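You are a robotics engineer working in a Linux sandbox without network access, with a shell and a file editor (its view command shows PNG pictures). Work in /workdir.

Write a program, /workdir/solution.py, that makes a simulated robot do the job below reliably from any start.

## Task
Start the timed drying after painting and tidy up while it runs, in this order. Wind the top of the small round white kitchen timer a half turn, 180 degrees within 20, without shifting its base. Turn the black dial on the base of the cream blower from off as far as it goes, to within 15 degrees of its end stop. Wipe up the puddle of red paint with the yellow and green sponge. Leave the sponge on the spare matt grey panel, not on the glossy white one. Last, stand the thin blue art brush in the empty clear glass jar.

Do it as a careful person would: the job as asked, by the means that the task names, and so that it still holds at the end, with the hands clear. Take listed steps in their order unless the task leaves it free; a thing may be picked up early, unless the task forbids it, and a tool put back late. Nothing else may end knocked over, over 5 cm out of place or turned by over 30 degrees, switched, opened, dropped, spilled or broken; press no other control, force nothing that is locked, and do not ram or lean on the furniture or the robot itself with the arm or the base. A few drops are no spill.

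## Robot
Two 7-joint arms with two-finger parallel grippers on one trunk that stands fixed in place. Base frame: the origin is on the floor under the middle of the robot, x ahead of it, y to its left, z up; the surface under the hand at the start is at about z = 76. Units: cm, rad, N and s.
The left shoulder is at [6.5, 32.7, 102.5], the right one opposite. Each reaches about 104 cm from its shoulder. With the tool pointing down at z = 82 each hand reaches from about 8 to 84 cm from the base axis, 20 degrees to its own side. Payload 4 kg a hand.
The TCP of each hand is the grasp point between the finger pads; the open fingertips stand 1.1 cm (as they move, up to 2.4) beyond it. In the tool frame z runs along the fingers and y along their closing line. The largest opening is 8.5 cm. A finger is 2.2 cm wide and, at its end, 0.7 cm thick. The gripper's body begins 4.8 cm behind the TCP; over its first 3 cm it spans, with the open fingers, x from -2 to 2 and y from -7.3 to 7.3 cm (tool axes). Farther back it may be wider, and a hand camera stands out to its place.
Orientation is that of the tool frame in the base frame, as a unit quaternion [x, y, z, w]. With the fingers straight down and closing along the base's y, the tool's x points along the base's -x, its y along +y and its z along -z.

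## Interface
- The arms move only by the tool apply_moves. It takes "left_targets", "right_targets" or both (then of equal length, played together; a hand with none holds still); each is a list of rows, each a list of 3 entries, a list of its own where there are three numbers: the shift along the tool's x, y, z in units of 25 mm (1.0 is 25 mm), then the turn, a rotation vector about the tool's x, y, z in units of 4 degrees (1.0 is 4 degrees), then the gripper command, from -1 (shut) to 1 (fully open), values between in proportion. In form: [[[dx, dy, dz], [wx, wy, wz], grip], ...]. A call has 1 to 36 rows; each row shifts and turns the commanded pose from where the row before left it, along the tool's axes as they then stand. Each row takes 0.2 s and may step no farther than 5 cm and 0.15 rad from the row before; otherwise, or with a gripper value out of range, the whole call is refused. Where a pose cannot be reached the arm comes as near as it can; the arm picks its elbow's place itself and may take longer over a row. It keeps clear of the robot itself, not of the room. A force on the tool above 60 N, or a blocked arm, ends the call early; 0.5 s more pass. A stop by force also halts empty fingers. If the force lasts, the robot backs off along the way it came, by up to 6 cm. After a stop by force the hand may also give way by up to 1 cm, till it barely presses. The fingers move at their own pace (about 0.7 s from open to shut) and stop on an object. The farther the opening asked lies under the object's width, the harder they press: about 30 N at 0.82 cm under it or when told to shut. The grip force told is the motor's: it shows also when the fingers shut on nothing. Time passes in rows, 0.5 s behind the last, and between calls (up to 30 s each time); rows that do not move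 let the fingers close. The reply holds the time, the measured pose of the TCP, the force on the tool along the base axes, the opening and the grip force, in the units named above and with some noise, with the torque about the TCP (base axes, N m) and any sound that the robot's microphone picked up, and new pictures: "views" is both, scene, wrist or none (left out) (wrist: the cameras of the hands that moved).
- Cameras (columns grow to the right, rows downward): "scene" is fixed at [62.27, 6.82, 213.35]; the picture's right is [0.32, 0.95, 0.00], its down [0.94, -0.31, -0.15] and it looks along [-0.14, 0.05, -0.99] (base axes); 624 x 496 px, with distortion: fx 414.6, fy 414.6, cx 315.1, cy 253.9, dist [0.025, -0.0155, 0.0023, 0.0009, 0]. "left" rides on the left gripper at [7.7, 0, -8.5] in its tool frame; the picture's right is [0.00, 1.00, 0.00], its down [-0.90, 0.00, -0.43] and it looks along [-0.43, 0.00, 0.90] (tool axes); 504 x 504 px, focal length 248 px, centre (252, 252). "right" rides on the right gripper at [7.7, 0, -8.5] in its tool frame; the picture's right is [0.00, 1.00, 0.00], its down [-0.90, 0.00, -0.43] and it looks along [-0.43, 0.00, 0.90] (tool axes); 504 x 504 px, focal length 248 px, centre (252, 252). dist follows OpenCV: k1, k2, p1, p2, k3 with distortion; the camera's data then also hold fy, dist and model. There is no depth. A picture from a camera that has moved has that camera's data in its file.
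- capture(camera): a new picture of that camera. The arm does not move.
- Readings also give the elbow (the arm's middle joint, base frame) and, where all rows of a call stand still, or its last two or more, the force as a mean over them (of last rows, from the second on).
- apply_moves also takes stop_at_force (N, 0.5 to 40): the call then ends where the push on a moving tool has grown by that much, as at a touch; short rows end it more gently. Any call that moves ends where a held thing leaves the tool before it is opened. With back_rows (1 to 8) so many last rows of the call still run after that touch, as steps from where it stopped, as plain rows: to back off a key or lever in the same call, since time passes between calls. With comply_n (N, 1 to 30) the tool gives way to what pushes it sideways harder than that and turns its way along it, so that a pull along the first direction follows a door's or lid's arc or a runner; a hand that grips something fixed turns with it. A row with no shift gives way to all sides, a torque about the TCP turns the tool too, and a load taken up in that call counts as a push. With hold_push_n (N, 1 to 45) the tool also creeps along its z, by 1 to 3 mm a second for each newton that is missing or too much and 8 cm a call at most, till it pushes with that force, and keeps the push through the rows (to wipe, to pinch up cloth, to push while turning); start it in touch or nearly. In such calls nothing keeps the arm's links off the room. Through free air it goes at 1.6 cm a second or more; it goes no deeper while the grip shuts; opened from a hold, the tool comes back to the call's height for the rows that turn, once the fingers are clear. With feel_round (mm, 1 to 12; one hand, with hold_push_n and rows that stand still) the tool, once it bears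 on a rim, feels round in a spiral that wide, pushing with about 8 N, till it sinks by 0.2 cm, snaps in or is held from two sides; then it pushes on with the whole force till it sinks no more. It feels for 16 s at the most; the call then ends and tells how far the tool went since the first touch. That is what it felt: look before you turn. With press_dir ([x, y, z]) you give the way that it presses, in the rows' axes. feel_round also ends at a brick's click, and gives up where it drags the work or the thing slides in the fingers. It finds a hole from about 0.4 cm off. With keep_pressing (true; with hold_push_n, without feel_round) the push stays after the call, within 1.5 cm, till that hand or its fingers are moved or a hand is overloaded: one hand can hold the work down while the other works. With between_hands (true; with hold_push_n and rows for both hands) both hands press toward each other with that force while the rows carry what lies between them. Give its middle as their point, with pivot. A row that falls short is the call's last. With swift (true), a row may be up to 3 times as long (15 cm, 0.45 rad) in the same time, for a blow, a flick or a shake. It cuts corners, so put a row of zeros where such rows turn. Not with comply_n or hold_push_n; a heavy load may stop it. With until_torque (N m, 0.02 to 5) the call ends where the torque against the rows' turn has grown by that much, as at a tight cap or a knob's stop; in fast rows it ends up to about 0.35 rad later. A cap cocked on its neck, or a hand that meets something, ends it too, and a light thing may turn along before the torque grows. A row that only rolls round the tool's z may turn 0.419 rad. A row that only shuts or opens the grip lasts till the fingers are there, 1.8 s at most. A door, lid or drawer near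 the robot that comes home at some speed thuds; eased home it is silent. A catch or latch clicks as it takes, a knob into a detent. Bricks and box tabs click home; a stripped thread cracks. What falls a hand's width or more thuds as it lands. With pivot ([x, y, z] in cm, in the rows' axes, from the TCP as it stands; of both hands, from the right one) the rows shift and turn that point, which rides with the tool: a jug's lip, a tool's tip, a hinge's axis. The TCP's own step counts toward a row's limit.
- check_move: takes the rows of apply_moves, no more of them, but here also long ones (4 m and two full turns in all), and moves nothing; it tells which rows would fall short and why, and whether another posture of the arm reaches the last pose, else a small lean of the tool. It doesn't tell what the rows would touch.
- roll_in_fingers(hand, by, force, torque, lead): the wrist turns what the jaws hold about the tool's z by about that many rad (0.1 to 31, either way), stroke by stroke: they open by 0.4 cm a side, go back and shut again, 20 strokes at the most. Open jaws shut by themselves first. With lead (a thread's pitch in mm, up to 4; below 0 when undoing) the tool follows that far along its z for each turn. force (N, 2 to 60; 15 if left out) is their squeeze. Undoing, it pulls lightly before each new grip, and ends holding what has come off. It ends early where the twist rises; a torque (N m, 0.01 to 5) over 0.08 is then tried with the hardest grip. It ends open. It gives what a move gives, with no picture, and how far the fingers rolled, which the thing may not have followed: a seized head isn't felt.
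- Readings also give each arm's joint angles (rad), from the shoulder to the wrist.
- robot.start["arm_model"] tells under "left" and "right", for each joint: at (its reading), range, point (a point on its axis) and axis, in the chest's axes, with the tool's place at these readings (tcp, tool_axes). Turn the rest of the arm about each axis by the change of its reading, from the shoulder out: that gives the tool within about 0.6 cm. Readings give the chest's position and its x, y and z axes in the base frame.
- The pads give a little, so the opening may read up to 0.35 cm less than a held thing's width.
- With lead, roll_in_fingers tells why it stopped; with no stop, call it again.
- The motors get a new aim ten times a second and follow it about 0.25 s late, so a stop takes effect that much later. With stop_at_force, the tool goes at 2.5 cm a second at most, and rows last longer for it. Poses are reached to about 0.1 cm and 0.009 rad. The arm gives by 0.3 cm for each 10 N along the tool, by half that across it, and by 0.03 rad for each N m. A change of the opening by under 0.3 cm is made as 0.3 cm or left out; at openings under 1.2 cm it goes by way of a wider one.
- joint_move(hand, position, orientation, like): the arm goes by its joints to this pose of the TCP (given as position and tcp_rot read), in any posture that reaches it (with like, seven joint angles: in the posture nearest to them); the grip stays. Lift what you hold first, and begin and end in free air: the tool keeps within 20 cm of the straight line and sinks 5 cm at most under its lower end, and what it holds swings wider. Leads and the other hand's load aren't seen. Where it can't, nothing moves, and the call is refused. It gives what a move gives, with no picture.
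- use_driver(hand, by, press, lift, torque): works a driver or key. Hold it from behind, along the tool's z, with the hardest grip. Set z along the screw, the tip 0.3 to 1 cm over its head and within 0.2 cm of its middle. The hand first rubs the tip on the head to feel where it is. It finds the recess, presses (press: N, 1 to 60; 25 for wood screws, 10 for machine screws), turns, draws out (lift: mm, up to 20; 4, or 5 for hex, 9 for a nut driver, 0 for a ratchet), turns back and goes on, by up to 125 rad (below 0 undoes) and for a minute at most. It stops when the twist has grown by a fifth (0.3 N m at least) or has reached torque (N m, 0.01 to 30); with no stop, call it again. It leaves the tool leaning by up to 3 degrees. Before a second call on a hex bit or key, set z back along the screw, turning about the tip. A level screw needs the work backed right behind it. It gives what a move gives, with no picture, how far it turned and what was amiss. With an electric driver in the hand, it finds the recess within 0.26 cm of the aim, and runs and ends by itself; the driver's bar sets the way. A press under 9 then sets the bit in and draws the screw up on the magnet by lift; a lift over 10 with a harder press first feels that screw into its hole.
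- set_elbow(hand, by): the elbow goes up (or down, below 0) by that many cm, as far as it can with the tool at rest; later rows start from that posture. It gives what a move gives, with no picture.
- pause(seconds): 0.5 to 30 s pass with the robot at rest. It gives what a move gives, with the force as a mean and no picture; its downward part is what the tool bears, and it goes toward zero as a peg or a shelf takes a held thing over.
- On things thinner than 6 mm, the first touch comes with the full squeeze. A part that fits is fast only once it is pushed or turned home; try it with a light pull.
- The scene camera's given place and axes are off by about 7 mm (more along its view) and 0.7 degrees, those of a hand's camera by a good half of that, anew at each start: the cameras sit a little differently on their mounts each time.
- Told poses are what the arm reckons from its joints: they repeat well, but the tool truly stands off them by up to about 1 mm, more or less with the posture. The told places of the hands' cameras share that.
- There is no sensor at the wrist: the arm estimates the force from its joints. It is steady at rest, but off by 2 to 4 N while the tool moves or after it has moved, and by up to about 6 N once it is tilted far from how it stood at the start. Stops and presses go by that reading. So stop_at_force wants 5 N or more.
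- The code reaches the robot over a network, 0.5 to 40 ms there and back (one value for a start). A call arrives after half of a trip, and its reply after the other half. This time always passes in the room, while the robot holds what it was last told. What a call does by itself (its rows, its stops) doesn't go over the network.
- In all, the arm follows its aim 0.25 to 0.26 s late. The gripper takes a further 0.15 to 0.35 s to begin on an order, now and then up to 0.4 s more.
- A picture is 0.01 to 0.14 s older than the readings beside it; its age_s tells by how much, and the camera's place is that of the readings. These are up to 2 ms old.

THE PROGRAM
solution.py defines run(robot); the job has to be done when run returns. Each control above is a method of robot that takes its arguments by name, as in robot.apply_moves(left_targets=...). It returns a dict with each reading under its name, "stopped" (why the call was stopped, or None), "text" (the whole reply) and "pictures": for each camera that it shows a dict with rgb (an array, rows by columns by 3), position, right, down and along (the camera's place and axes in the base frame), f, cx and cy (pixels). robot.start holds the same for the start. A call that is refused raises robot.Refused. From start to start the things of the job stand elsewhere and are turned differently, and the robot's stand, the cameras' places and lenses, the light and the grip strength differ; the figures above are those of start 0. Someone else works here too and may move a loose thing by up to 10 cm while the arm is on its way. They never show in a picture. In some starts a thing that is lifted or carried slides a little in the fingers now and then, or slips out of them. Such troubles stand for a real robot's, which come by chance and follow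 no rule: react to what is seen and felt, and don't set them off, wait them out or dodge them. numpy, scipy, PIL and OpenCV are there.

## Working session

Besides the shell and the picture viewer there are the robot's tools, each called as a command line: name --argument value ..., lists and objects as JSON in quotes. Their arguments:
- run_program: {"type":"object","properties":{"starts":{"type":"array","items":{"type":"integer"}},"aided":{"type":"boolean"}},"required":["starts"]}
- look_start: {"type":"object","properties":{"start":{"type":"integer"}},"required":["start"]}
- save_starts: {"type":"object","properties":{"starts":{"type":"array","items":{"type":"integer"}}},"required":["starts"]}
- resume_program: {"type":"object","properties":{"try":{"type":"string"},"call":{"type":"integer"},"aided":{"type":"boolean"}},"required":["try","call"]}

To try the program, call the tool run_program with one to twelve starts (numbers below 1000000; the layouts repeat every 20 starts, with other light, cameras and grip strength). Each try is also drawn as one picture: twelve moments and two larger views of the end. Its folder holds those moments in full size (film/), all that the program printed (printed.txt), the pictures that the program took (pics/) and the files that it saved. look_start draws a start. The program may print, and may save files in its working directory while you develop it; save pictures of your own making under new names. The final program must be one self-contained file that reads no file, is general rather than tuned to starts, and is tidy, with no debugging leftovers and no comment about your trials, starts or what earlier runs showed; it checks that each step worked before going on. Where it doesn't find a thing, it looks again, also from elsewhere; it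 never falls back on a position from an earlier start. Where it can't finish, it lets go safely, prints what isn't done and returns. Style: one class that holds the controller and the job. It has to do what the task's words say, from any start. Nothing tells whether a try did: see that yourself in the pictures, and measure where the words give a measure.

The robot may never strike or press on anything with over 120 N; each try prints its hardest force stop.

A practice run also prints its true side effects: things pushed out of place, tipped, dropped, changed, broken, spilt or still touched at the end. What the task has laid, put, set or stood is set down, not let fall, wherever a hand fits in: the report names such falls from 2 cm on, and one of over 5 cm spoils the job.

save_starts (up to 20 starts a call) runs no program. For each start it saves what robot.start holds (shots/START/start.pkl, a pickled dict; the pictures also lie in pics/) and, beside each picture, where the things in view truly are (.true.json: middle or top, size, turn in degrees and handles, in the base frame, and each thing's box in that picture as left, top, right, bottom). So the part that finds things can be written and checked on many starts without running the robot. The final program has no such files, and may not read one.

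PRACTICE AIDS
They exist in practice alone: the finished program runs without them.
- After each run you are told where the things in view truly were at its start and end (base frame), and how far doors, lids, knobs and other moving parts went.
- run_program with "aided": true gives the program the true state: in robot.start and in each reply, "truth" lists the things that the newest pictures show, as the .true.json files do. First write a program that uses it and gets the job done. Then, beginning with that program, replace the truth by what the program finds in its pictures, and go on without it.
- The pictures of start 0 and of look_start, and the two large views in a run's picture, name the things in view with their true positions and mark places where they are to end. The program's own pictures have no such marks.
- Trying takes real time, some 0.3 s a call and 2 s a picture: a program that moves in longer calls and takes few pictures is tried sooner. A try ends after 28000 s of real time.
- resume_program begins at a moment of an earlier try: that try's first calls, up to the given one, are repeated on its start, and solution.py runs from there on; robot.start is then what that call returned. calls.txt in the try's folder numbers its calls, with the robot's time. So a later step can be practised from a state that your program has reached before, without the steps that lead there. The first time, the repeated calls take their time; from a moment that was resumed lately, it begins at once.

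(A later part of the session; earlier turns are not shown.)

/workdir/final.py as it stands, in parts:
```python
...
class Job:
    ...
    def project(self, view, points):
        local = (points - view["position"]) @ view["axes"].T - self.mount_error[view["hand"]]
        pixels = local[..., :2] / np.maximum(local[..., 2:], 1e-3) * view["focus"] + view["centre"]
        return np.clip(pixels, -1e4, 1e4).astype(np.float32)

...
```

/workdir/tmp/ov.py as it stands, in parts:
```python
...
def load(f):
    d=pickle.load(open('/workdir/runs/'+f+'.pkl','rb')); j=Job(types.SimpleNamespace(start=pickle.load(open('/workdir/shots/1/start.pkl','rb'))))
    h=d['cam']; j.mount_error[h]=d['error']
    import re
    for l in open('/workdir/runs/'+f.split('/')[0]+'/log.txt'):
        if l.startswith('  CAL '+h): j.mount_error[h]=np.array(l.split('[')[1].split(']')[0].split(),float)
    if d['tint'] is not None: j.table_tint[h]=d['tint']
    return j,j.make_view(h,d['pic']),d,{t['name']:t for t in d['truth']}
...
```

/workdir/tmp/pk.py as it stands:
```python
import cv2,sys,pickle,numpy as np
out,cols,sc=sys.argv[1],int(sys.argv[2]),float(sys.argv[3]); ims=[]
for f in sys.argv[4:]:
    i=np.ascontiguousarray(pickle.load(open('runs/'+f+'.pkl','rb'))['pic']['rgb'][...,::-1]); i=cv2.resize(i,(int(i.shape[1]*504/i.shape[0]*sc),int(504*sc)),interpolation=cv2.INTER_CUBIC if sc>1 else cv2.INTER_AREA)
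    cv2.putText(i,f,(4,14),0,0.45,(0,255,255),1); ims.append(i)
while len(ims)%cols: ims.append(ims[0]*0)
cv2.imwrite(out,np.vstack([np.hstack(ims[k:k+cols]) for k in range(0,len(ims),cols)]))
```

```bash
cd /workdir; sed -n 275,300p src/d_job.py; cat src/z_dev.py; cat tmp/L; cat tmp/ed.py
```

```text
        seen = self.colours(patch)
        paint = cv2.fillConvexPoly(np.zeros(patch.shape[:2], np.uint8),
                                   np.int32((puddle["outline"] - points[0, 0])[:, 1::-1] / 0.25), 1)
        sponge = cv2.dilate(np.uint8(seen["green"] > 0.8), np.ones((17, 17)))
        taken = (seen["table"] < 0.3) & (cv2.dilate(paint, np.ones((7, 7))) == 0) & (sponge == 0)
        return points[cv2.erode(np.uint8(taken), np.ones((2, 2))) > 0]

    def plan_wipe(self, hand, outline, obstacles):
        """The heading and the turning points of a to-and-fro wipe that covers the paint and meets the least."""
        length, width = SPONGE_SIZE
        options = []
        for heading in range(-120, 121, 10):
            axes = np.array([self.direction(heading), self.direction(heading + 90)])
            low, high = (outline @ axes.T).min(axis=0), (outline @ axes.T).max(axis=0)
            middle = (low + high) / 2
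            for overrun in (3.0, 2.0, 1.0):
                swing = np.maximum((high - low - SPONGE_SIZE) / 2 + [0.8, overrun], [0.3, 2.0])
                swept = np.all(np.abs(obstacles @ axes.T - middle) < swing + [length / 2 + 0.5, width / 2 + 0.5], 1)
                corners = [self.level((middle + swing * signs) @ axes, SPONGE_HEIGHT)
                           for signs in ((-1, -1), (-1, 1), (1, 1), (1, -1))]
                room = min(self.sponge_room(corner, heading) for corner in corners)
                cost = swept.sum() / 8 + 6 * max(0, 1.5 - room) - overrun + swing[0] + abs(heading) / 90
                options.append((cost, heading, corners))
        return min(options, key=lambda option: option[0])[1:]

    def wipe_puddle(self):


# ---- development wrapper
import builtins, pickle, traceback, time
_log = open('log.txt', 'a')
np.set_printoptions(precision=2, suppress=True, linewidth=200)
_print = builtins.print
def log(*a): _print(*a, file=_log, flush=True)
def print(*a): log('PRINT', *a); _print(*a)
class Dev(Job):
    n = 0
    truth = {}
    def tr(self, rep):
        for t in rep.get('truth', []) or []:
            if 'pebble' not in t['name']: self.truth[t['name']] = t
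    def play(self, hand, rows, **o):
        r = super().play(hand, rows, **o); s = self.state
        heard = [l for l in s['text'].split('\n') if l.startswith('heard')]
        p, R = self.pose(hand)
        if len(rows) > 0: log(f"  t={s['clock']:.1f} {hand[0]} n={len(rows)} p={p} h={np.degrees(np.arctan2(R[0,1],-R[1,1])):.1f} t={np.degrees(np.arctan2(R[2,0],-R[2,2])):.1f} F={s[hand+'_ft_force']} Tz={s[hand+'_ft_torque'][2]} w={self.opening(hand)} g={s[hand+'_grasp_force']}", o or '', s['stopped'] or '', heard or '')
        return r
    def calibrate(self, hand, views):
        r = super().calibrate(hand, views); log('  CAL', hand, self.mount_error[hand], r); return r
    def swing(self, hand, *a):
        log('  SWING', hand, a); super().swing(hand, *a)
    def look(self, hand):
        rep = self.robot.capture(camera=hand); self.truth = {}; self.tr(rep); self.n += 1
        pickle.dump(dict(pic=rep['pictures'][hand], cam=hand, pose=self.pose(hand), truth=list(self.truth.values()), error=self.mount_error[hand], tint=self.table_tint.get(hand), width=self.opening(hand)), open('v%02d.pkl' % self.n, 'wb'))
        v = self.make_view(hand, rep['pictures'][hand]); v['n'] = self.n; v['truth'] = self.truth
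        log(f'  LOOK v{self.n:02d}', hand, {k: t['now'] for k, t in self.truth.items() if 'now' in t} or '', {'base': self.truth['kitchen timer'].get('yaw')} if 'kitchen timer' in self.truth else '')
        return v
    def spot(self, name, view, *a, **k):
        f = super().spot(name, view, *a, **k)
        t = view['truth'].get({'timer': 'dial', 'dial': 'blower dial', 'panel': 'bare panel', 'jar': 'rinsing jar', 'brush': 'art brush'}.get(name, name))
        if f or a: log(f"  SPOT {name} v{view['n']:02d}", f and '%s s=%.2f h=%.0f' % (f['place'][:2], f['score'], f.get('heading', 0)), ('err %s' % (f['place'][:2] - (t.get('centre') or t['top'])[:2])) if f and t else '')
        return f
    def watch(self, hand, held):
        r = super().watch(hand, held); p, R = self.pose(hand); t = self.truth.get('art brush')
        log('  WATCH', r[1], ('err', p + R @ (r[1][0] + 11.25 * r[1][1]) - t['centre']) if t and r[1] else ''); return r
    def blue_in_mouth(self, view):
        r = super().blue_in_mouth(view); log('  INMOUTH', r); return r
    def paint_left(self, *a):
        r = super().paint_left(*a); log('  PAINT', len(r)); return r
    def attempt(self, step, tries):
        t = time.process_time(); log('STEP', step.__name__, self.state['clock']); r = super().attempt(step, tries)
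        log('END', step.__name__, r, self.state['clock'], 'cpu %.1f' % (time.process_time() - t), 'wound', self.wound, 'dialled', self.dialled); return r
def run(robot):
    try: Dev(robot).run()
    except Exception: log(traceback.format_exc()); raise
#!/bin/sh
# L run from to
sed 's/  */ /g; s/np.float64//g; s/ Tz=[-0-9.]*//; s/{.dial.: [^}]*}//; s/stopped in row/STOP row/; s/the force on the tool changed.*/force/' runs/$1/log.txt | sed -n "/$2/,/${3:-ZZZ}/p" | cut -c1-${W:-150}
def ed(f,*pairs):
    s=open('/workdir/src/'+f).read()
    for a,b in zip(pairs[::2],pairs[1::2]):
        assert s.count(a)==1,(f,s.count(a),a)
        s=s.replace(a,b)
    open('/workdir/src/'+f,'w').write(s)
def fn(f,name,new):
    "replace a whole method"
    import re
    s=open('/workdir/src/'+f).read()
    m=re.search(r'(    @staticmethod\n)?    def %s\(.*?\n(?=\n(    (def |@static|# ---)|\ndef )|\n\Z)'%name,s,re.S); assert m,name
    s=s[:m.start()]+new.strip('\n')+'\n'+s[m.end():] if new else s[:m.start()]+s[m.end()+1:]
    open('/workdir/src/'+f,'w').write(s)
```

```bash
cd /workdir; cat runs/012_start4/printed.txt; tmp/L 012_start4 'STEP stand' | cut -c1-260 | head -150
```

```text
stand_brush: the left arm was stopped: stopped in row 9 (left hand): the held thing left the tool; the commanded pose is now the measured one
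stand_brush: the brush isn't in the fingers
stand_brush: it found no way there; nothing moved
All done.
STEP stand_brush 203.9
 t=209.4 l n=24 p=[32.14 42.13 90.53] h=164.2 t=24.0 F=[0.8, 0.4, -2.1] w=8.52 g=0.0 
 t=210.9 l n=1 p=[32.14 42.12 90.54] h=164.2 t=24.0 F=[0.9, 0.3, -2.2] w=3.48 g=0.1 
 LOOK v32 left  
 SPOT brush v32 [28.77 43.08] s=1.46 h=165 err [-0.33 -0.02]
 t=212.5 l n=5 p=[28.8 42.97 82.77] h=164.7 t=24.2 F=[1.7, 0.1, -3.0] w=3.48 g=0.1 
 LOOK v33 left  
 SPOT brush v33 [28.9 43.08] s=1.44 h=165 err [-0.2 -0.02]
 t=213.3 l n=1 p=[28.96 43.13 82.7 ] h=165.3 t=23.9 F=[0.3, 0.6, -1.4] w=3.48 g=0.0 
 t=215.8 l n=10 p=[27.16 43.52 78.7 ] h=164.8 t=23.7 F=[1.9, -0.6, -0.7] w=3.48 g=0.0 {'stop_at_force': 6} 
 LOOK v34 left  
 SPOT brush v34 [28.94 43.09] s=1.13 h=165 err [-0.16 -0.01]
 t=216.8 l n=2 p=[27.25 43.55 78.63] h=164.8 t=24.1 F=[0.3, -1.2, -1.8] w=3.48 g=0.3 
 t=218.1 l n=1 p=[27.25 43.54 78.68] h=164.8 t=24.1 F=[0.7, -1.8, 0.3] w=0.92 g=25.8 
 t=219.2 l n=3 p=[27.24 43.53 82.63] h=165.3 t=24.0 F=[1.3, -1.2, -2.2] w=0.92 g=26.0 
 t=221.6 l n=6 p=[ 27.2 43.46 103.49] h=164.6 t=0.0 F=[-0.3, 0.1, -3.4] w=0.92 g=25.7 
 t=223.7 l n=37 p=[ 29.33 36.36 103.49] h=107.1 t=0.2 F=[-0.4, 1.1, -1.6] w=0.0 g=20.6 STOP row 9 (left hand): the held thing left the tool; the comma
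PRINT stand_brush: the left arm was stopped: STOP row 9 (left hand): the held thing left the tool; the commanded pose is now the measured one
 t=224.6 r n=2 p=[ 42.05 -36.05 111.91] h=-0.1 t=0.0 F=[-0.2, -0.4, 0.3] w=8.52 g=0.0 
 t=225.5 r n=2 p=[ 42.06 -35.94 112.05] h=-0.1 t=0.0 F=[-0.2, -0.7, -0.3] w=8.52 g=0.0 
 t=227.3 l n=6 p=[ 29.28 36.44 115.51] h=107.1 t=0.1 F=[-0.7, 0.2, -1.0] w=0.0 g=21.1 
 t=233.3 l n=35 p=[ 36.38 36.22 113.36] h=-111.8 t=-0.3 F=[-1.0, -0.3, -0.9] w=0.0 g=21.4 
 SWING left (array([ 42., 36., 112.]), (1.3322676295501878e-15), 0.0)
 t=244.0 l n=2 p=[ 42.02 36.01 111.95] h=-0.0 t=-0.3 F=[1.4, 1.6, -1.7] w=0.0 g=21.7 
 t=245.8 l n=1 p=[ 42.01 36.01 111.96] h=-0.0 t=-0.3 F=[1.4, 1.7, -1.7] w=8.52 g=0.0 
 t=246.7 l n=2 p=[ 41.98 35.99 111.98] h=-0.0 t=0.2 F=[-1.0, 0.7, -1.5] w=8.52 g=0.1 
 LOOK v35 left  
 SPOT brush v35 [30.32 34.66] s=0.89 h=117 err [0.12 0.06]
 t=247.9 l n=2 p=[ 41.99 35.99 111.98] h=-0.0 t=0.2 F=[-0.7, 0.8, -1.4] w=8.52 g=0.0 
 t=253.1 r n=20 p=[29.72 35.16 91.69] h=116.9 t=8.3 F=[-0.8, -0.2, 1.6] w=8.52 g=0.0 
 t=254.4 r n=1 p=[29.72 35.16 91.71] h=116.9 t=8.3 F=[-0.9, 0.0, 1.3] w=3.56 g=0.1 
 LOOK v36 right  
 SPOT brush v36 [30.06 34.5 ] s=1.42 h=117 err [-0.14 -0.1 ]
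 t=256.0 r n=5 p=[29.23 36.13 82.97] h=116.9 t=7.8 F=[-1.1, -1.5, 0.3] w=3.56 g=0.1 
 LOOK v37 right  
 SPOT brush v37 [30.05 34.51] s=1.45 h=117 err [-0.15 -0.09]
 t=256.8 r n=1 p=[29.31 36.11 83.08] h=116.4 t=8.3 F=[-0.8, -1.6, -0.3] w=3.56 g=0.1 
 t=259.5 r n=11 p=[28.9 36.63 78.44] h=116.4 t=7.8 F=[-0.2, -0.8, 1.0] w=3.56 g=0.0 {'stop_at_force': 6} 
 LOOK v38 right  
 SPOT brush v38 [30.06 34.48] s=1.20 h=117 err [-0.14 -0.12]
 t=260.5 r n=2 p=[28.99 36.67 78.62] h=116.9 t=7.8 F=[-0.6, -1.2, 1.0] w=3.56 g=0.1 
 t=261.8 r n=1 p=[28.97 36.66 78.63] h=116.9 t=8.1 F=[0.2, -0.5, -0.4] w=0.92 g=26.1 
 t=263.2 r n=3 p=[29. 36.68 82.64] h=116.5 t=8.1 F=[-0.1, -0.7, -0.2] w=0.0 g=20.7 STOP row 3 (right hand): the held thing left the tool; the commande
PRINT stand_brush: the brush isn't in the fingers
 t=264.1 l n=2 p=[ 41.99 35.99 111.98] h=-0.0 t=0.2 F=[-0.8, -0.9, -0.1] w=8.52 g=0.0 
 t=265.1 l n=2 p=[ 42.01 35.98 111.98] h=-0.0 t=-0.3 F=[0.0, -0.7, 0.3] w=8.52 g=0.1 
 t=266.9 r n=6 p=[28.95 36.48 94.61] h=116.4 t=8.3 F=[0.1, -0.7, 0.4] w=0.0 g=20.7 
 t=267.7 r n=20 p=[28.93 36.47 94.57] h=116.4 t=8.3 F=[0.2, -0.5, 0.4] w=0.0 g=21.3 
 SWING right (array([ 42., -36., 112.]), (-7.993605777301127e-15), 0.0)
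 t=273.0 r n=2 p=[ 42.01 -35.98 111.98] h=-0.1 t=-0.3 F=[-0.6, -0.1, -0.8] w=0.0 g=21.4 
 t=274.6 r n=1 p=[ 42. -35.98 111.99] h=-0.1 t=-0.3 F=[-0.7, -0.2, -0.7] w=8.52 g=0.0 
 t=275.5 l n=2 p=[ 41.98 35.99 111.99] h=-0.0 t=0.2 F=[-0.2, 0.2, -1.3] w=8.52 g=0.1 
 LOOK v39 left  
 SPOT brush v39 [29.86 35.37] s=0.89 h=118 err [-0.04 0.17]
 t=276.7 l n=2 p=[ 42. 35.98 111.99] h=0.0 t=0.1 F=[-1.4, -1.0, -0.8] w=8.52 g=0.1 
 t=282.2 r n=20 p=[29.36 35.81 91.35] h=118.1 t=7.8 F=[-1.2, 0.6, 0.9] w=8.52 g=0.1 
 t=283.6 r n=1 p=[29.35 35.81 91.33] h=118.1 t=7.8 F=[-1.2, 0.4, 0.9] w=3.56 g=0.1 
 LOOK v40 right  
 SPOT brush v40 [29.71 35.07] s=1.41 h=118 err [-0.19 -0.13]
 t=285.2 r n=5 p=[28.97 36.71 82.98] h=117.7 t=8.2 F=[0.6, 0.7, 0.8] w=3.56 g=0.1 
 LOOK v41 right  
 SPOT brush v41 [29.66 35.12] s=1.46 h=118 err [-0.24 -0.08]
 t=286.0 r n=1 p=[28.82 36.72 83.03] h=117.1 t=7.8 F=[-0.5, 0.6, 1.2] w=3.56 g=0.1 
 t=288.7 r n=11 p=[28.5 37.27 78.53] h=117.7 t=8.2 F=[0.0, -0.8, 1.4] w=3.56 g=0.0 {'stop_at_force': 6} 
 LOOK v42 right  
 SPOT brush v42 [29.67 35.07] s=1.21 h=118 err [-0.23 -0.13]
 t=289.7 r n=2 p=[28.55 37.2 78.66] h=117.6 t=7.9 F=[-0.1, 0.2, 1.2] w=3.56 g=0.1 
 t=291.0 r n=1 p=[28.55 37.19 78.65] h=117.6 t=7.9 F=[0.0, 0.3, 1.1] w=0.92 g=26.3 
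 t=292.1 r n=3 p=[28.51 37.22 82.62] h=117.7 t=7.8 F=[0.8, -0.1, -0.1] w=0.92 g=25.9 
 t=294.3 r n=16 p=[28.46 37.02 93.17] h=117.6 t=8.4 F=[-0.8, 0.2, 0.7] w=0.92 g=26.0 
 SWING right (array([ 36.94, 16.81, 107.5 ]), (105.00000000000003), (75.86857102662565))
PRINT stand_brush: it found no way there; nothing moved
 t=295.3 l n=2 p=[ 42.01 36.02 112.04] h=0.0 t=-0.3 F=[0.3, 0.3, -2.4] w=8.52 g=0.0 
 t=296.2 l n=2 p=[ 41.99 36.01 111.97] h=-0.0 t=0.2 F=[0.1, -0.7, -1.4] w=8.52 g=0.1 
 t=296.9 r n=6 p=[28.43 36.87 94.06] h=117.6 t=8.5 F=[-0.5, 0.5, 0.8] w=0.92 g=26.0 
 t=298.5 r n=4 p=[28.54 37.19 82.61] h=117.7 t=8.0 F=[-0.1, 0.7, 0.6] w=0.92 g=25.4 
 t=301.0 r n=10 p=[28.6 37.28 78.65] h=117.7 t=7.9 F=[-0.6, 0.0, 1.7] w=0.92 g=26.5 {'stop_at_force': 6} 
 t=302.4 r n=1 p=[28.57 37.27 78.53] h=117.6 t=8.1 F=[-0.3, -0.5, 0.1] w=3.84 g=0.1 
 t=304.1 r n=6 p=[28.5 37.26 90.65] h=117.7 t=7.9 F=[-0.6, -0.1, 1.0] w=3.8 g=0.1 
 t=305.3 r n=20 p=[28.48 37.03 92.73] h=117.7 t=7.9 F=[-0.8, 0.6, -0.3] w=3.84 g=0.1 
 SWING right (array([ 42., -36., 112.]), (-7.993605777301127e-15), 0.0)
 t=310.8 r n=2 p=[ 42.08 -35.93 111.98] h=0.1 t=-0.5 F=[0.7, 0.7, 0.5] w=3.84 g=0.1 
 t=312.3 r n=1 p=[ 42.03 -35.96 112.01] h=0.1 t=-0.5 F=[0.6, 0.8, 0.5] w=8.52 g=0.0 
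 t=313.2 l n=2 p=[ 42. 36.01 111.97] h=0.0 t=0.1 F=[-0.1, 1.2, 0.0] w=8.52 g=0.1 
 LOOK v43 left  
 SPOT brush v43 [29.74 35.29] s=0.92 h=118 err [0.04 0.09]
 t=314.4 l n=2 p=[ 42. 35.95 112.06] h=0.0 t=-0.1 F=[0.2, 0.7, -3.4] w=8.52 g=0.0 
 t=319.9 r n=20 p=[29.66 35.75 91.06] h=118.3 t=7.6 F=[0.3, 0.5, 0.4] w=8.52 g=0.1 
 t=321.5 r n=1 p=[29.66 35.76 91.09] h=118.3 t=7.7 F=[0.4, 0.4, 0.3] w=3.52 g=0.1 
 LOOK v44 right  
 SPOT brush v44 [29.54 35.05] s=1.42 h=118 err [-0.16 -0.15]
 t=323.1 r n=5 p=[28.71 36.59 83.03] h=118.3 t=8.1 F=[-0.4, -0.7, 0.0] w=3.52 g=0.1 
 LOOK v45 right  
 SPOT brush v45 [29.56 35.05] s=1.46 h=118 err [-0.14 -0.15]
 t=324.0 r n=1 p=[28.73 36.69 83.1 ] h=118.4 t=8.0 F=[-0.8, -1.4, -0.4] w=3.52 g=0.1 
 t=326.7 r n=11 p=[28.43 37.06 78.5 ] h=118.4 t=7.9 F=[-1.2, -0.7, 0.4] w=3.52 g=0.1 {'stop_at_force': 6} 
 LOOK v46 right  
 SPOT brush v46 [29.53 35.03] s=1.21 h=118 err [-0.17 -0.17]
 t=327.7 r n=2 p=[28.32 37.21 78.5 ] h=118.4 t=7.9 F=[-0.7, -0.6, 0.5] w=3.52 g=0.2 
 t=329.1 r n=1 p=[28.35 37.22 78.55] h=118.4 t=8.0 F=[-0.2, -0.1, 1.8] w=0.92 g=25.7 
 t=330.2 r n=3 p=[28.35 37.16 82.54] h=118.2 t=8.1 F=[0.1, -0.4, -0.8] w=0.92 g=25.8 
 t=332.5 r n=16 p=[28.22 37.06 92.94] h=118.2 t=8.2 F=[-0.4, -0.4, 0.8] w=0.92 g=25.8 
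 SWING right (array([ 36.9 , 16.98, 107.5 ]), (105.00000000000003), (75.90549513073591))
 t=340.4 r n=3 p=[ 36.93 17.06 102.99] h=105.0 t=75.8 F=[-1.7, -0.1, -2.7] w=0.92 g=26.0 
 t=343.0 l n=10 p=[ 51.27 27.24 106. ] h=44.9 t=-28.0 F=[1.5, -1.5, -2.3] w=8.52 g=0.0 
 LOOK v47 left  
 SPOT jar v47 [38.05 13.65] s=1.00 h=0 err [-0.05 -0.05]
 WATCH (array([-13.9 , 0. , 2.19]), array([ 1. , 0. , -0.01])) ('err', array([-0.09, -0.04, 0.01]))
 t=346.7 r n=7 p=[37.15 16.91 97.15] h=105.1 t=67.5 F=[-1.6, -0.3, -1.9] w=0.92 g=25.9 {'stop_at_force': 8} 
 LOOK v48 left  
 SPOT jar v48 [38.05 13.65] s=0.94 h=0 err [-0.05 -0.05]
 WATCH (array([-13.88, -0. , 1.97]), array([ 1. , -0. , 0.02])) ('err', array([-0.11, 0.08, -0.02]))
 t=349.4 r n=3 p=[37.68 14.91 92.25] h=104.7 t=69.1 F=[-0.9, 0.0, -2.5] w=0.92 g=26.1 {'stop_at_force': 8} 
 t=351.0 r n=5 p=[37.76 14.94 90.28] h=105.1 t=69.0 F=[-0.2, -1.2, -1.6] w=0.92 g=25.4 {'stop_at_force': 6} 
 LOOK v49 left  
 t=352.3 r n=1 p=[37.77 14.94 90.29] h=105.0 t=69.0 F=[-0.4, -0.9, -1.9] w=4.0 g=0.1 
 t=354.3 r n=7 p=[40.21 5.89 93.84] h=105.1 t=69.0 F=[-2.1, -0.6, -2.7] w=4.0 g=0.2 
 LOOK v50 left  
 INMOUTH True
 LOOK v51 right  
 INMOUTH True
END stand_brush True 354.3 cpu 4.5 wound 195.0 dialled 110.0
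PRINT All done.
```

```bash
cd /workdir; for s in 7 11; do echo == $s; grep -E '^(STEP|END)' runs/012_start$s/log.txt; tmp/L 012_start$s 'STEP stand' | grep -v LOOK | tail -32; done
```

```text
== 7
STEP survey 0.0
END survey True 50.7 cpu 9.9 wound 0.0 dialled 0.0
STEP wind_timer 50.7
END wind_timer True 100.9 cpu 0.3 wound 195.0 dialled 0.0
STEP turn_dial 100.9
END turn_dial True 154.6 cpu 4.6 wound 195.0 dialled 106.0
STEP wipe_puddle 154.6
END wipe_puddle True 187.8 cpu 0.7 wound 195.0 dialled 106.0
STEP put_sponge_away 187.8
END put_sponge_away True 203.4 cpu 0.5 wound 195.0 dialled 106.0
STEP stand_brush 203.4
END stand_brush True 265.6 cpu 1.4 wound 195.0 dialled 106.0
 t=220.3 l n=6 p=[ 38.23 58.95 103.54] h=133.3 t=0.2 F=[0.0, -0.8, 0.5] w=0.92 g=36.9 
 t=228.8 l n=37 p=[ 22.89 5.99 103.59] h=-135.3 t=0.2 F=[-0.9, 0.0, -1.6] w=0.92 g=37.1 
 t=231.3 l n=10 p=[ 23.28 6.07 103.25] h=-135.0 t=68.3 F=[-0.8, 1.2, 1.2] w=0.92 g=36.3 
 t=234.2 r n=11 p=[ 39.08 -5. 105.97] h=-44.9 t=-28.2 F=[-0.3, -0.6, 3.4] w=8.51 g=0.0 
 SPOT jar v35 None 
 WATCH (array([-14.01, -0. , 2.46]), array([ 1. , -0. , -0.02])) ('err', array([-0.1 , -0.18, -0.15]))
 t=237.0 r n=11 p=[ 41.85 -36.05 112. ] h=-0.2 t=0.3 F=[-1.2, 1.1, -0.4] w=8.51 g=0.0 
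 t=237.9 l n=2 p=[ 23.14 5.98 103.26] h=-135.1 t=68.1 F=[-1.6, 1.5, 0.2] w=0.92 g=37.0 
 t=240.9 r n=12 p=[ 35.02 -8.08 106. ] h=-59.9 t=-27.9 F=[-1.7, -1.5, 2.6] w=8.51 g=0.0 
 SPOT jar v36 None 
 WATCH (array([-14.11, -0. , 2.49]), array([ 1. , 0. , -0.02])) ('err', array([-0.06, -0.1 , -0.22]))
 t=243.9 r n=12 p=[ 41.97 -36.02 111.93] h=0.0 t=0.2 F=[-0.9, 1.0, 1.7] w=8.51 g=0.0 
 t=244.9 l n=2 p=[ 23.14 6. 103.25] h=-134.5 t=68.7 F=[-1.5, -1.1, 0.5] w=0.92 g=36.6 
 t=247.6 r n=11 p=[ 41.99 -1.07 105.93] h=-29.8 t=-27.9 F=[-0.5, -0.9, 2.8] w=8.51 g=0.2 
 SPOT jar v37 None 
 WATCH (array([-14.01, 0. , 2.52]), array([ 1. , 0. , -0.02])) ('err', array([-0.16, -0.14, -0.16]))
 t=250.5 r n=11 p=[ 42. -36.01 112.06] h=0.1 t=-0.3 F=[-1.0, 1.9, 2.7] w=8.51 g=0.0 
 t=251.4 l n=2 p=[ 23.24 5.93 103.27] h=-135.1 t=68.2 F=[-1.3, 1.0, 1.0] w=0.92 g=36.2 
 t=254.7 r n=14 p=[ 30.57 -9.96 105.98] h=-75.0 t=-28.0 F=[-0.6, 0.2, 2.6] w=8.51 g=0.1 
 SPOT jar v38 [25.15 8.55] s=0.37 h=0 err [-0.35 -0.15]
 WATCH (array([-14.03, -0. , 2.49]), array([ 1. , 0. , -0.02])) ('err', array([-0.11, -0.09, -0.14]))
 t=258.2 l n=6 p=[22.87 6.27 97.32] h=-135.1 t=66.8 F=[-1.1, 1.5, 0.2] w=0.92 g=37.0 {'stop_at_force': 8} 
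 SPOT jar v39 [25.15 8.55] s=0.37 h=0 err [-0.35 -0.15]
 WATCH (array([-14.05, 0. , 2.54]), array([ 1. , 0. , -0.03])) ('err', array([-0.1 , -0.11, -0.24]))
 t=260.9 l n=3 p=[24.1 7.47 92.46] h=-135.0 t=66.6 F=[-2.4, 0.2, 2.4] w=0.92 g=36.9 {'stop_at_force': 8} 
 t=262.4 l n=5 p=[24.11 7.53 90.49] h=-135.1 t=66.3 F=[-1.8, 0.7, 0.6] w=0.92 g=36.7 {'stop_at_force': 6} 
 t=263.8 l n=1 p=[24.12 7.53 90.49] h=-135.1 t=66.2 F=[-1.8, 0.7, 0.8] w=4.0 g=0.1 
 t=265.6 l n=6 p=[30.49 14.01 94.57] h=-134.7 t=66.3 F=[-1.3, 0.3, 0.3] w=4.0 g=0.1 
 INMOUTH True
 INMOUTH True
END stand_brush True 265.6 cpu 1.4 wound 195.0 dialled 106.0
PRINT All done.
== 11
STEP survey 0.0
END survey True 50.0 cpu 9.1 wound 0.0 dialled 0.0
STEP wind_timer 50.0
END wind_timer True 98.6 cpu 0.3 wound 195.0 dialled 0.0
STEP turn_dial 98.6
END turn_dial True 151.5 cpu 3.8 wound 195.0 dialled 108.0
STEP wipe_puddle 151.5
END wipe_puddle True 186.7 cpu 0.6 wound 195.0 dialled 108.0
STEP put_sponge_away 186.7
END put_sponge_away True 202.8 cpu 0.5 wound 195.0 dialled 108.0
STEP stand_brush 202.8
END stand_brush True 259.5 cpu 1.5 wound 195.0 dialled 108.0
 t=215.9 l n=2 p=[51.12 57.42 91.5 ] h=-39.8 t=0.4 F=[-0.8, -0.2, 0.5] w=3.56 g=0.0 
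 t=216.6 l n=1 p=[51.12 57.42 91.5 ] h=-39.8 t=0.4 F=[-0.7, -0.2, 0.5] w=3.56 g=0.0 
 SPOT brush v35 [39.86 66.79] s=1.05 h=140 err [-0.24 -0.21]
 t=217.6 l n=2 p=[50.97 57.55 91.45] h=-40.2 t=0.1 F=[-1.2, -0.8, -0.3] w=3.56 g=0.1 
 t=223.4 l n=26 p=[37.73 68.59 91.6 ] h=139.5 t=0.3 F=[-1.5, -1.7, -0.1] w=3.56 g=0.1 
 t=224.2 l n=1 p=[37.74 68.6 91.63] h=139.5 t=0.2 F=[-1.6, -1.7, -0.1] w=3.56 g=0.0 
 SPOT brush v36 [39.96 67.13] s=1.37 h=140 err [-0.14 0.13]
 t=225.7 l n=5 p=[37.87 68.91 82.89] h=140.0 t=0.2 F=[0.6, -0.5, 1.0] w=3.56 g=0.1 
 SPOT brush v37 [39.98 67.04] s=1.43 h=140 err [-0.12 0.04]
 t=226.5 l n=1 p=[37.9 68.8 82.98] h=140.0 t=0.3 F=[-1.4, -0.2, 1.0] w=3.56 g=0.0 
 t=229.2 l n=11 p=[37.91 68.84 78.37] h=139.5 t=-0.2 F=[-0.8, 0.7, -0.2] w=3.56 g=0.2 {'stop_at_force': 6} 
 SPOT brush v38 [39.99 66.97] s=1.30 h=140 err [-0.11 -0.03]
 t=230.2 l n=2 p=[37.88 68.73 78.49] h=140.0 t=-0.4 F=[-1.2, -1.0, 0.1] w=3.56 g=0.1 
 t=231.7 l n=1 p=[37.88 68.73 78.49] h=140.0 t=-0.4 F=[-1.3, -1.1, 0.1] w=0.93 g=42.5 
 t=232.8 l n=3 p=[37.9 68.69 82.54] h=140.0 t=0.3 F=[-0.1, 1.5, -1.7] w=0.93 g=42.7 
 t=235.1 l n=6 p=[ 37.8 68.68 103.5 ] h=140.0 t=-0.1 F=[0.5, -1.8, 1.6] w=0.93 g=43.3 
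 t=242.0 l n=32 p=[ 23.43 32.54 103.36] h=-90.1 t=0.2 F=[-0.8, 0.4, 1.0] w=0.93 g=43.0 
 t=244.8 l n=10 p=[ 23.57 32.45 103.2 ] h=-90.1 t=67.3 F=[-1.3, 2.4, 1.5] w=0.93 g=42.6 
 t=248.9 r n=17 p=[ 36.94 22.5 106.1 ] h=-45.2 t=-27.8 F=[-0.7, 0.6, 1.0] w=8.53 g=0.1 
 SPOT jar v39 [23.8 35.55] s=0.58 h=0 err [-0.2 -0.05]
 WATCH (array([-13.87, -0. , 2.43]), array([ 1. , 0. , -0.02])) ('err', array([-0.06, -0.24, -0.07]))
 t=252.3 l n=6 p=[23.76 32.36 97.26] h=-89.9 t=67.1 F=[-0.5, 2.2, 3.1] w=0.93 g=43.1 {'stop_at_force': 8} 
 SPOT jar v40 [23.8 35.55] s=0.55 h=0 err [-0.2 -0.05]
 WATCH (array([-13.97, -0. , 2.44]), array([ 1. , 0. , -0.02])) ('err', array([-0.05, -0.08, -0.19]))
 t=255.1 l n=3 p=[23.77 34.12 92.38] h=-89.8 t=66.6 F=[0.9, 0.3, 0.9] w=0.93 g=42.6 {'stop_at_force': 8} 
 t=256.6 l n=5 p=[23.82 34.03 90.34] h=-90.3 t=66.6 F=[1.3, 0.5, 0.5] w=0.93 g=43.0 {'stop_at_force': 6} 
 t=257.8 l n=1 p=[23.82 34.02 90.34] h=-90.3 t=66.6 F=[1.3, 0.6, 0.6] w=3.97 g=0.0 
 t=259.5 l n=6 p=[23.86 43.28 94.35] h=-90.3 t=66.6 F=[1.3, 0.5, 1.3] w=3.97 g=0.0 
 INMOUTH True
 INMOUTH True
END stand_brush True 259.5 cpu 1.5 wound 195.0 dialled 108.0
PRINT All done.
```

View /workdir/start0/pics/000_scene.png

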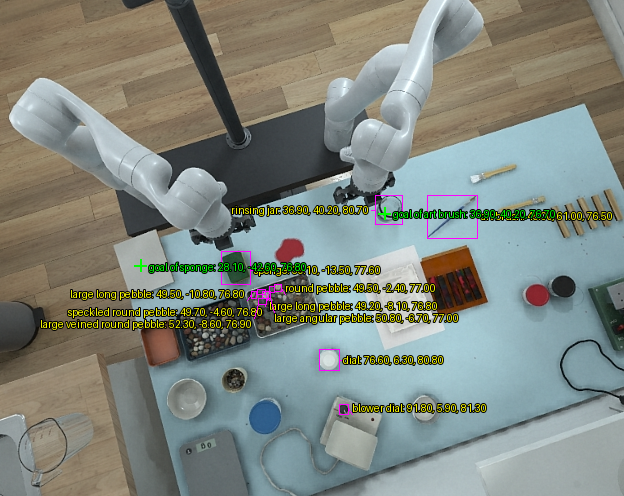

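```bash
cd /workdir; python tmp/pk.py tmp/m.png 3 1 012_start7/v35 012_start7/v36 012_start7/v37 012_start7/v38 012_start7/v39 012_start11/v39; cat tmp/ov.py; cat tmp/ev.py
```

```text
import sys,pickle,types
exec(open('/workdir/final.py').read())
np.set_printoptions(precision=2,suppress=True,linewidth=170)
def load(f):
    d=pickle.load(open('/workdir/runs/'+f+'.pkl','rb')); j=Job(types.SimpleNamespace(start=pickle.load(open('/workdir/shots/1/start.pkl','rb'))))
    h=d['cam']; j.mount_error[h]=d['error']
    import re
    for l in open('/workdir/runs/'+f.split('/')[0]+'/log.txt'):
        if l.startswith('  CAL '+h): j.mount_error[h]=np.array(l.split('[')[1].split(']')[0].split(),float)
    if d['tint'] is not None: j.table_tint[h]=d['tint']
    return j,j.make_view(h,d['pic']),d,{t['name']:t for t in d['truth']}
def draw(j,v,im,P,c,k,off=(0,0),closed=False):
    cv2.polylines(im,[np.int32((j.project(v,np.array(P))-off+0.5)*k*16)],closed,c,1,cv2.LINE_AA,4)
def circ(c,r): return np.array([c+r*Job.direction(a) for a in range(0,361,6)])
if __name__=='__main__':
  ims=[]
  for f in sys.argv[1:]:
    j,v,d,T=load(f); p,R=d['pose']; print(d['error'],R.T@(v['position']-p))
    im=cv2.resize(np.ascontiguousarray(d['pic']['rgb'][190:390,120:390,::-1]),None,fx=3.4,fy=3.4,interpolation=cv2.INTER_CUBIC)
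    for s in(1,-1): draw(j,v,im,np.array([[-1.1,4.26,-1.6],[-1.1,4.26,1.],[1.05,4.26,1.],[1.05,4.96,1.],[1.05,4.96,0.5]])*[1,s,1]@R.T+p,(0,0,255),3.4,(120,190))
    c=np.array(T['dial']['centre']); c[2]=81.4; draw(j,v,im,circ(c,3.05),(0,255,0),3.4,(120,190))
    t=j.see_timer(v,c,3); print(t['place']-c); draw(j,v,im,circ(t['place'],3.0),(255,0,0),3.4,(120,190))
    ims.append(im)
  cv2.imwrite('tmp/v.png',np.vstack([np.hstack(ims[:2]),np.hstack(ims[2:])]))
"""ev.py name globs... : true score near the truth and best false score over the table, per saved picture"""
import sys,glob,os; sys.path.insert(0,'tmp')
from ov import *
from multiprocessing import Pool
cv2.setNumThreads(1)
TN={'timer':'dial','dial':'blower dial','panel':'bare panel','jar':'rinsing jar','brush':'art brush','sponge':'sponge'}
name=sys.argv[1]
def one(f):
    j,v,d,T=load(f); t=T.get(TN[name]); r=dict(f=f,z=d['pose'][0][2]-76)
    if t:
        c=np.array(t.get('centre') or t['top'])
        if name=='brush' and t.get('tilt',0)>10: return r
        s=getattr(j,'see_'+name)(v,c,2)
        px=j.project(v,c); r['px']=px; r['d']=np.linalg.norm(c-v['position'])
        r['true']=float(s['score']) if s else 0; r['err']=(s['place']-c)[:2] if s else None; r['c']=c
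    if int(f[-2:])<=8 or 'all' in os.environ:
        s=getattr(j,'see_'+name)(v,*(((70,0),(32,80)) if name=="dial" else ((52,0),(32,80))))
        if s: r['best']=(float(s['score']),s['place'])
    return r
if __name__=='__main__':
    fs=sorted(f[5:-4] for g in sys.argv[2:] for f in glob.glob('runs/'+g+'.pkl'))
    R=Pool(8).map(one,fs); pickle.dump(R,open('tmp/ev.pkl','wb'))
    for run in sorted({r['f'].split('/')[0] for r in R}):
        rs=[r for r in R if r['f'].startswith(run+'/')]; cs=[r['c'] for r in rs if 'c' in r]
        o=' '.join('%s:%.2f%s'%(r['f'][-2:],r['true'],'' if r['err'] is None or np.hypot(*r['err'])<0.7 else '(e%.1f)'%np.hypot(*r['err'])) for r in rs if 'true' in r and r['true']>float(os.environ.get('MIN',0.1)))
        fal=[(r['best'][0],r['f'][-2:],r['best'][1]) for r in rs if 'best' in r and all(np.hypot(*(r['best'][1]-c)[:2])>4 for c in cs)]
        b=max(fal,key=lambda x:x[0],default=None)
        print(run,o,'| FALSE',b and '%.2f v%s %s'%(b[0],b[1],b[2][:2].round()))
```

View /workdir/tmp/m.png

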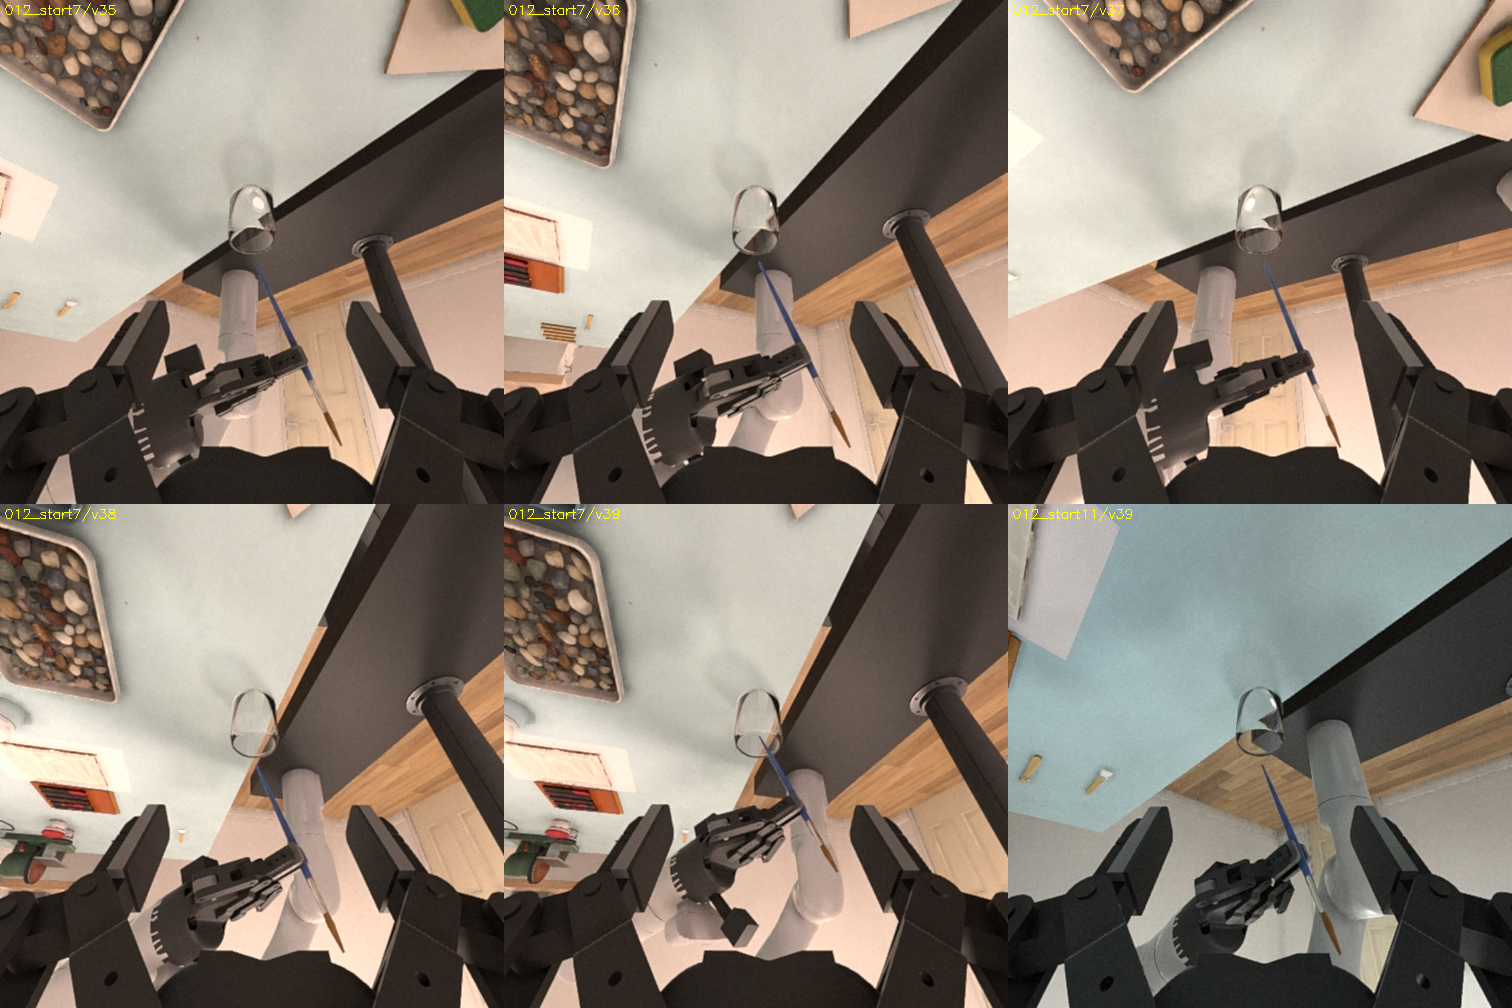

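```bash
cd /workdir; cat > tmp/z.py <<'E'
import sys; sys.path.insert(0,'tmp')
from ov import *
ims=[]
for f in sys.argv[1:]:
    j,v,d,T=load(f); c=np.array(T['rinsing jar']['centre']); px=j.project(v,c).astype(int)
    a=d['pic']['rgb'][max(px[1]-50,0):px[1]+55,max(px[0]-50,0):px[0]+50,::-1]
    im=cv2.resize(np.ascontiguousarray(a),(500,525),interpolation=cv2.INTER_CUBIC); ims.append(im)
cv2.imwrite('tmp/v.png',np.vstack([np.hstack(ims[:3]),np.hstack(ims[3:6])]))
E
python tmp/z.py 012_start7/v35 012_start7/v36 012_start7/v37 012_start7/v38 012_start11/v39 012_start4/v47
```

```text
(no output)
```

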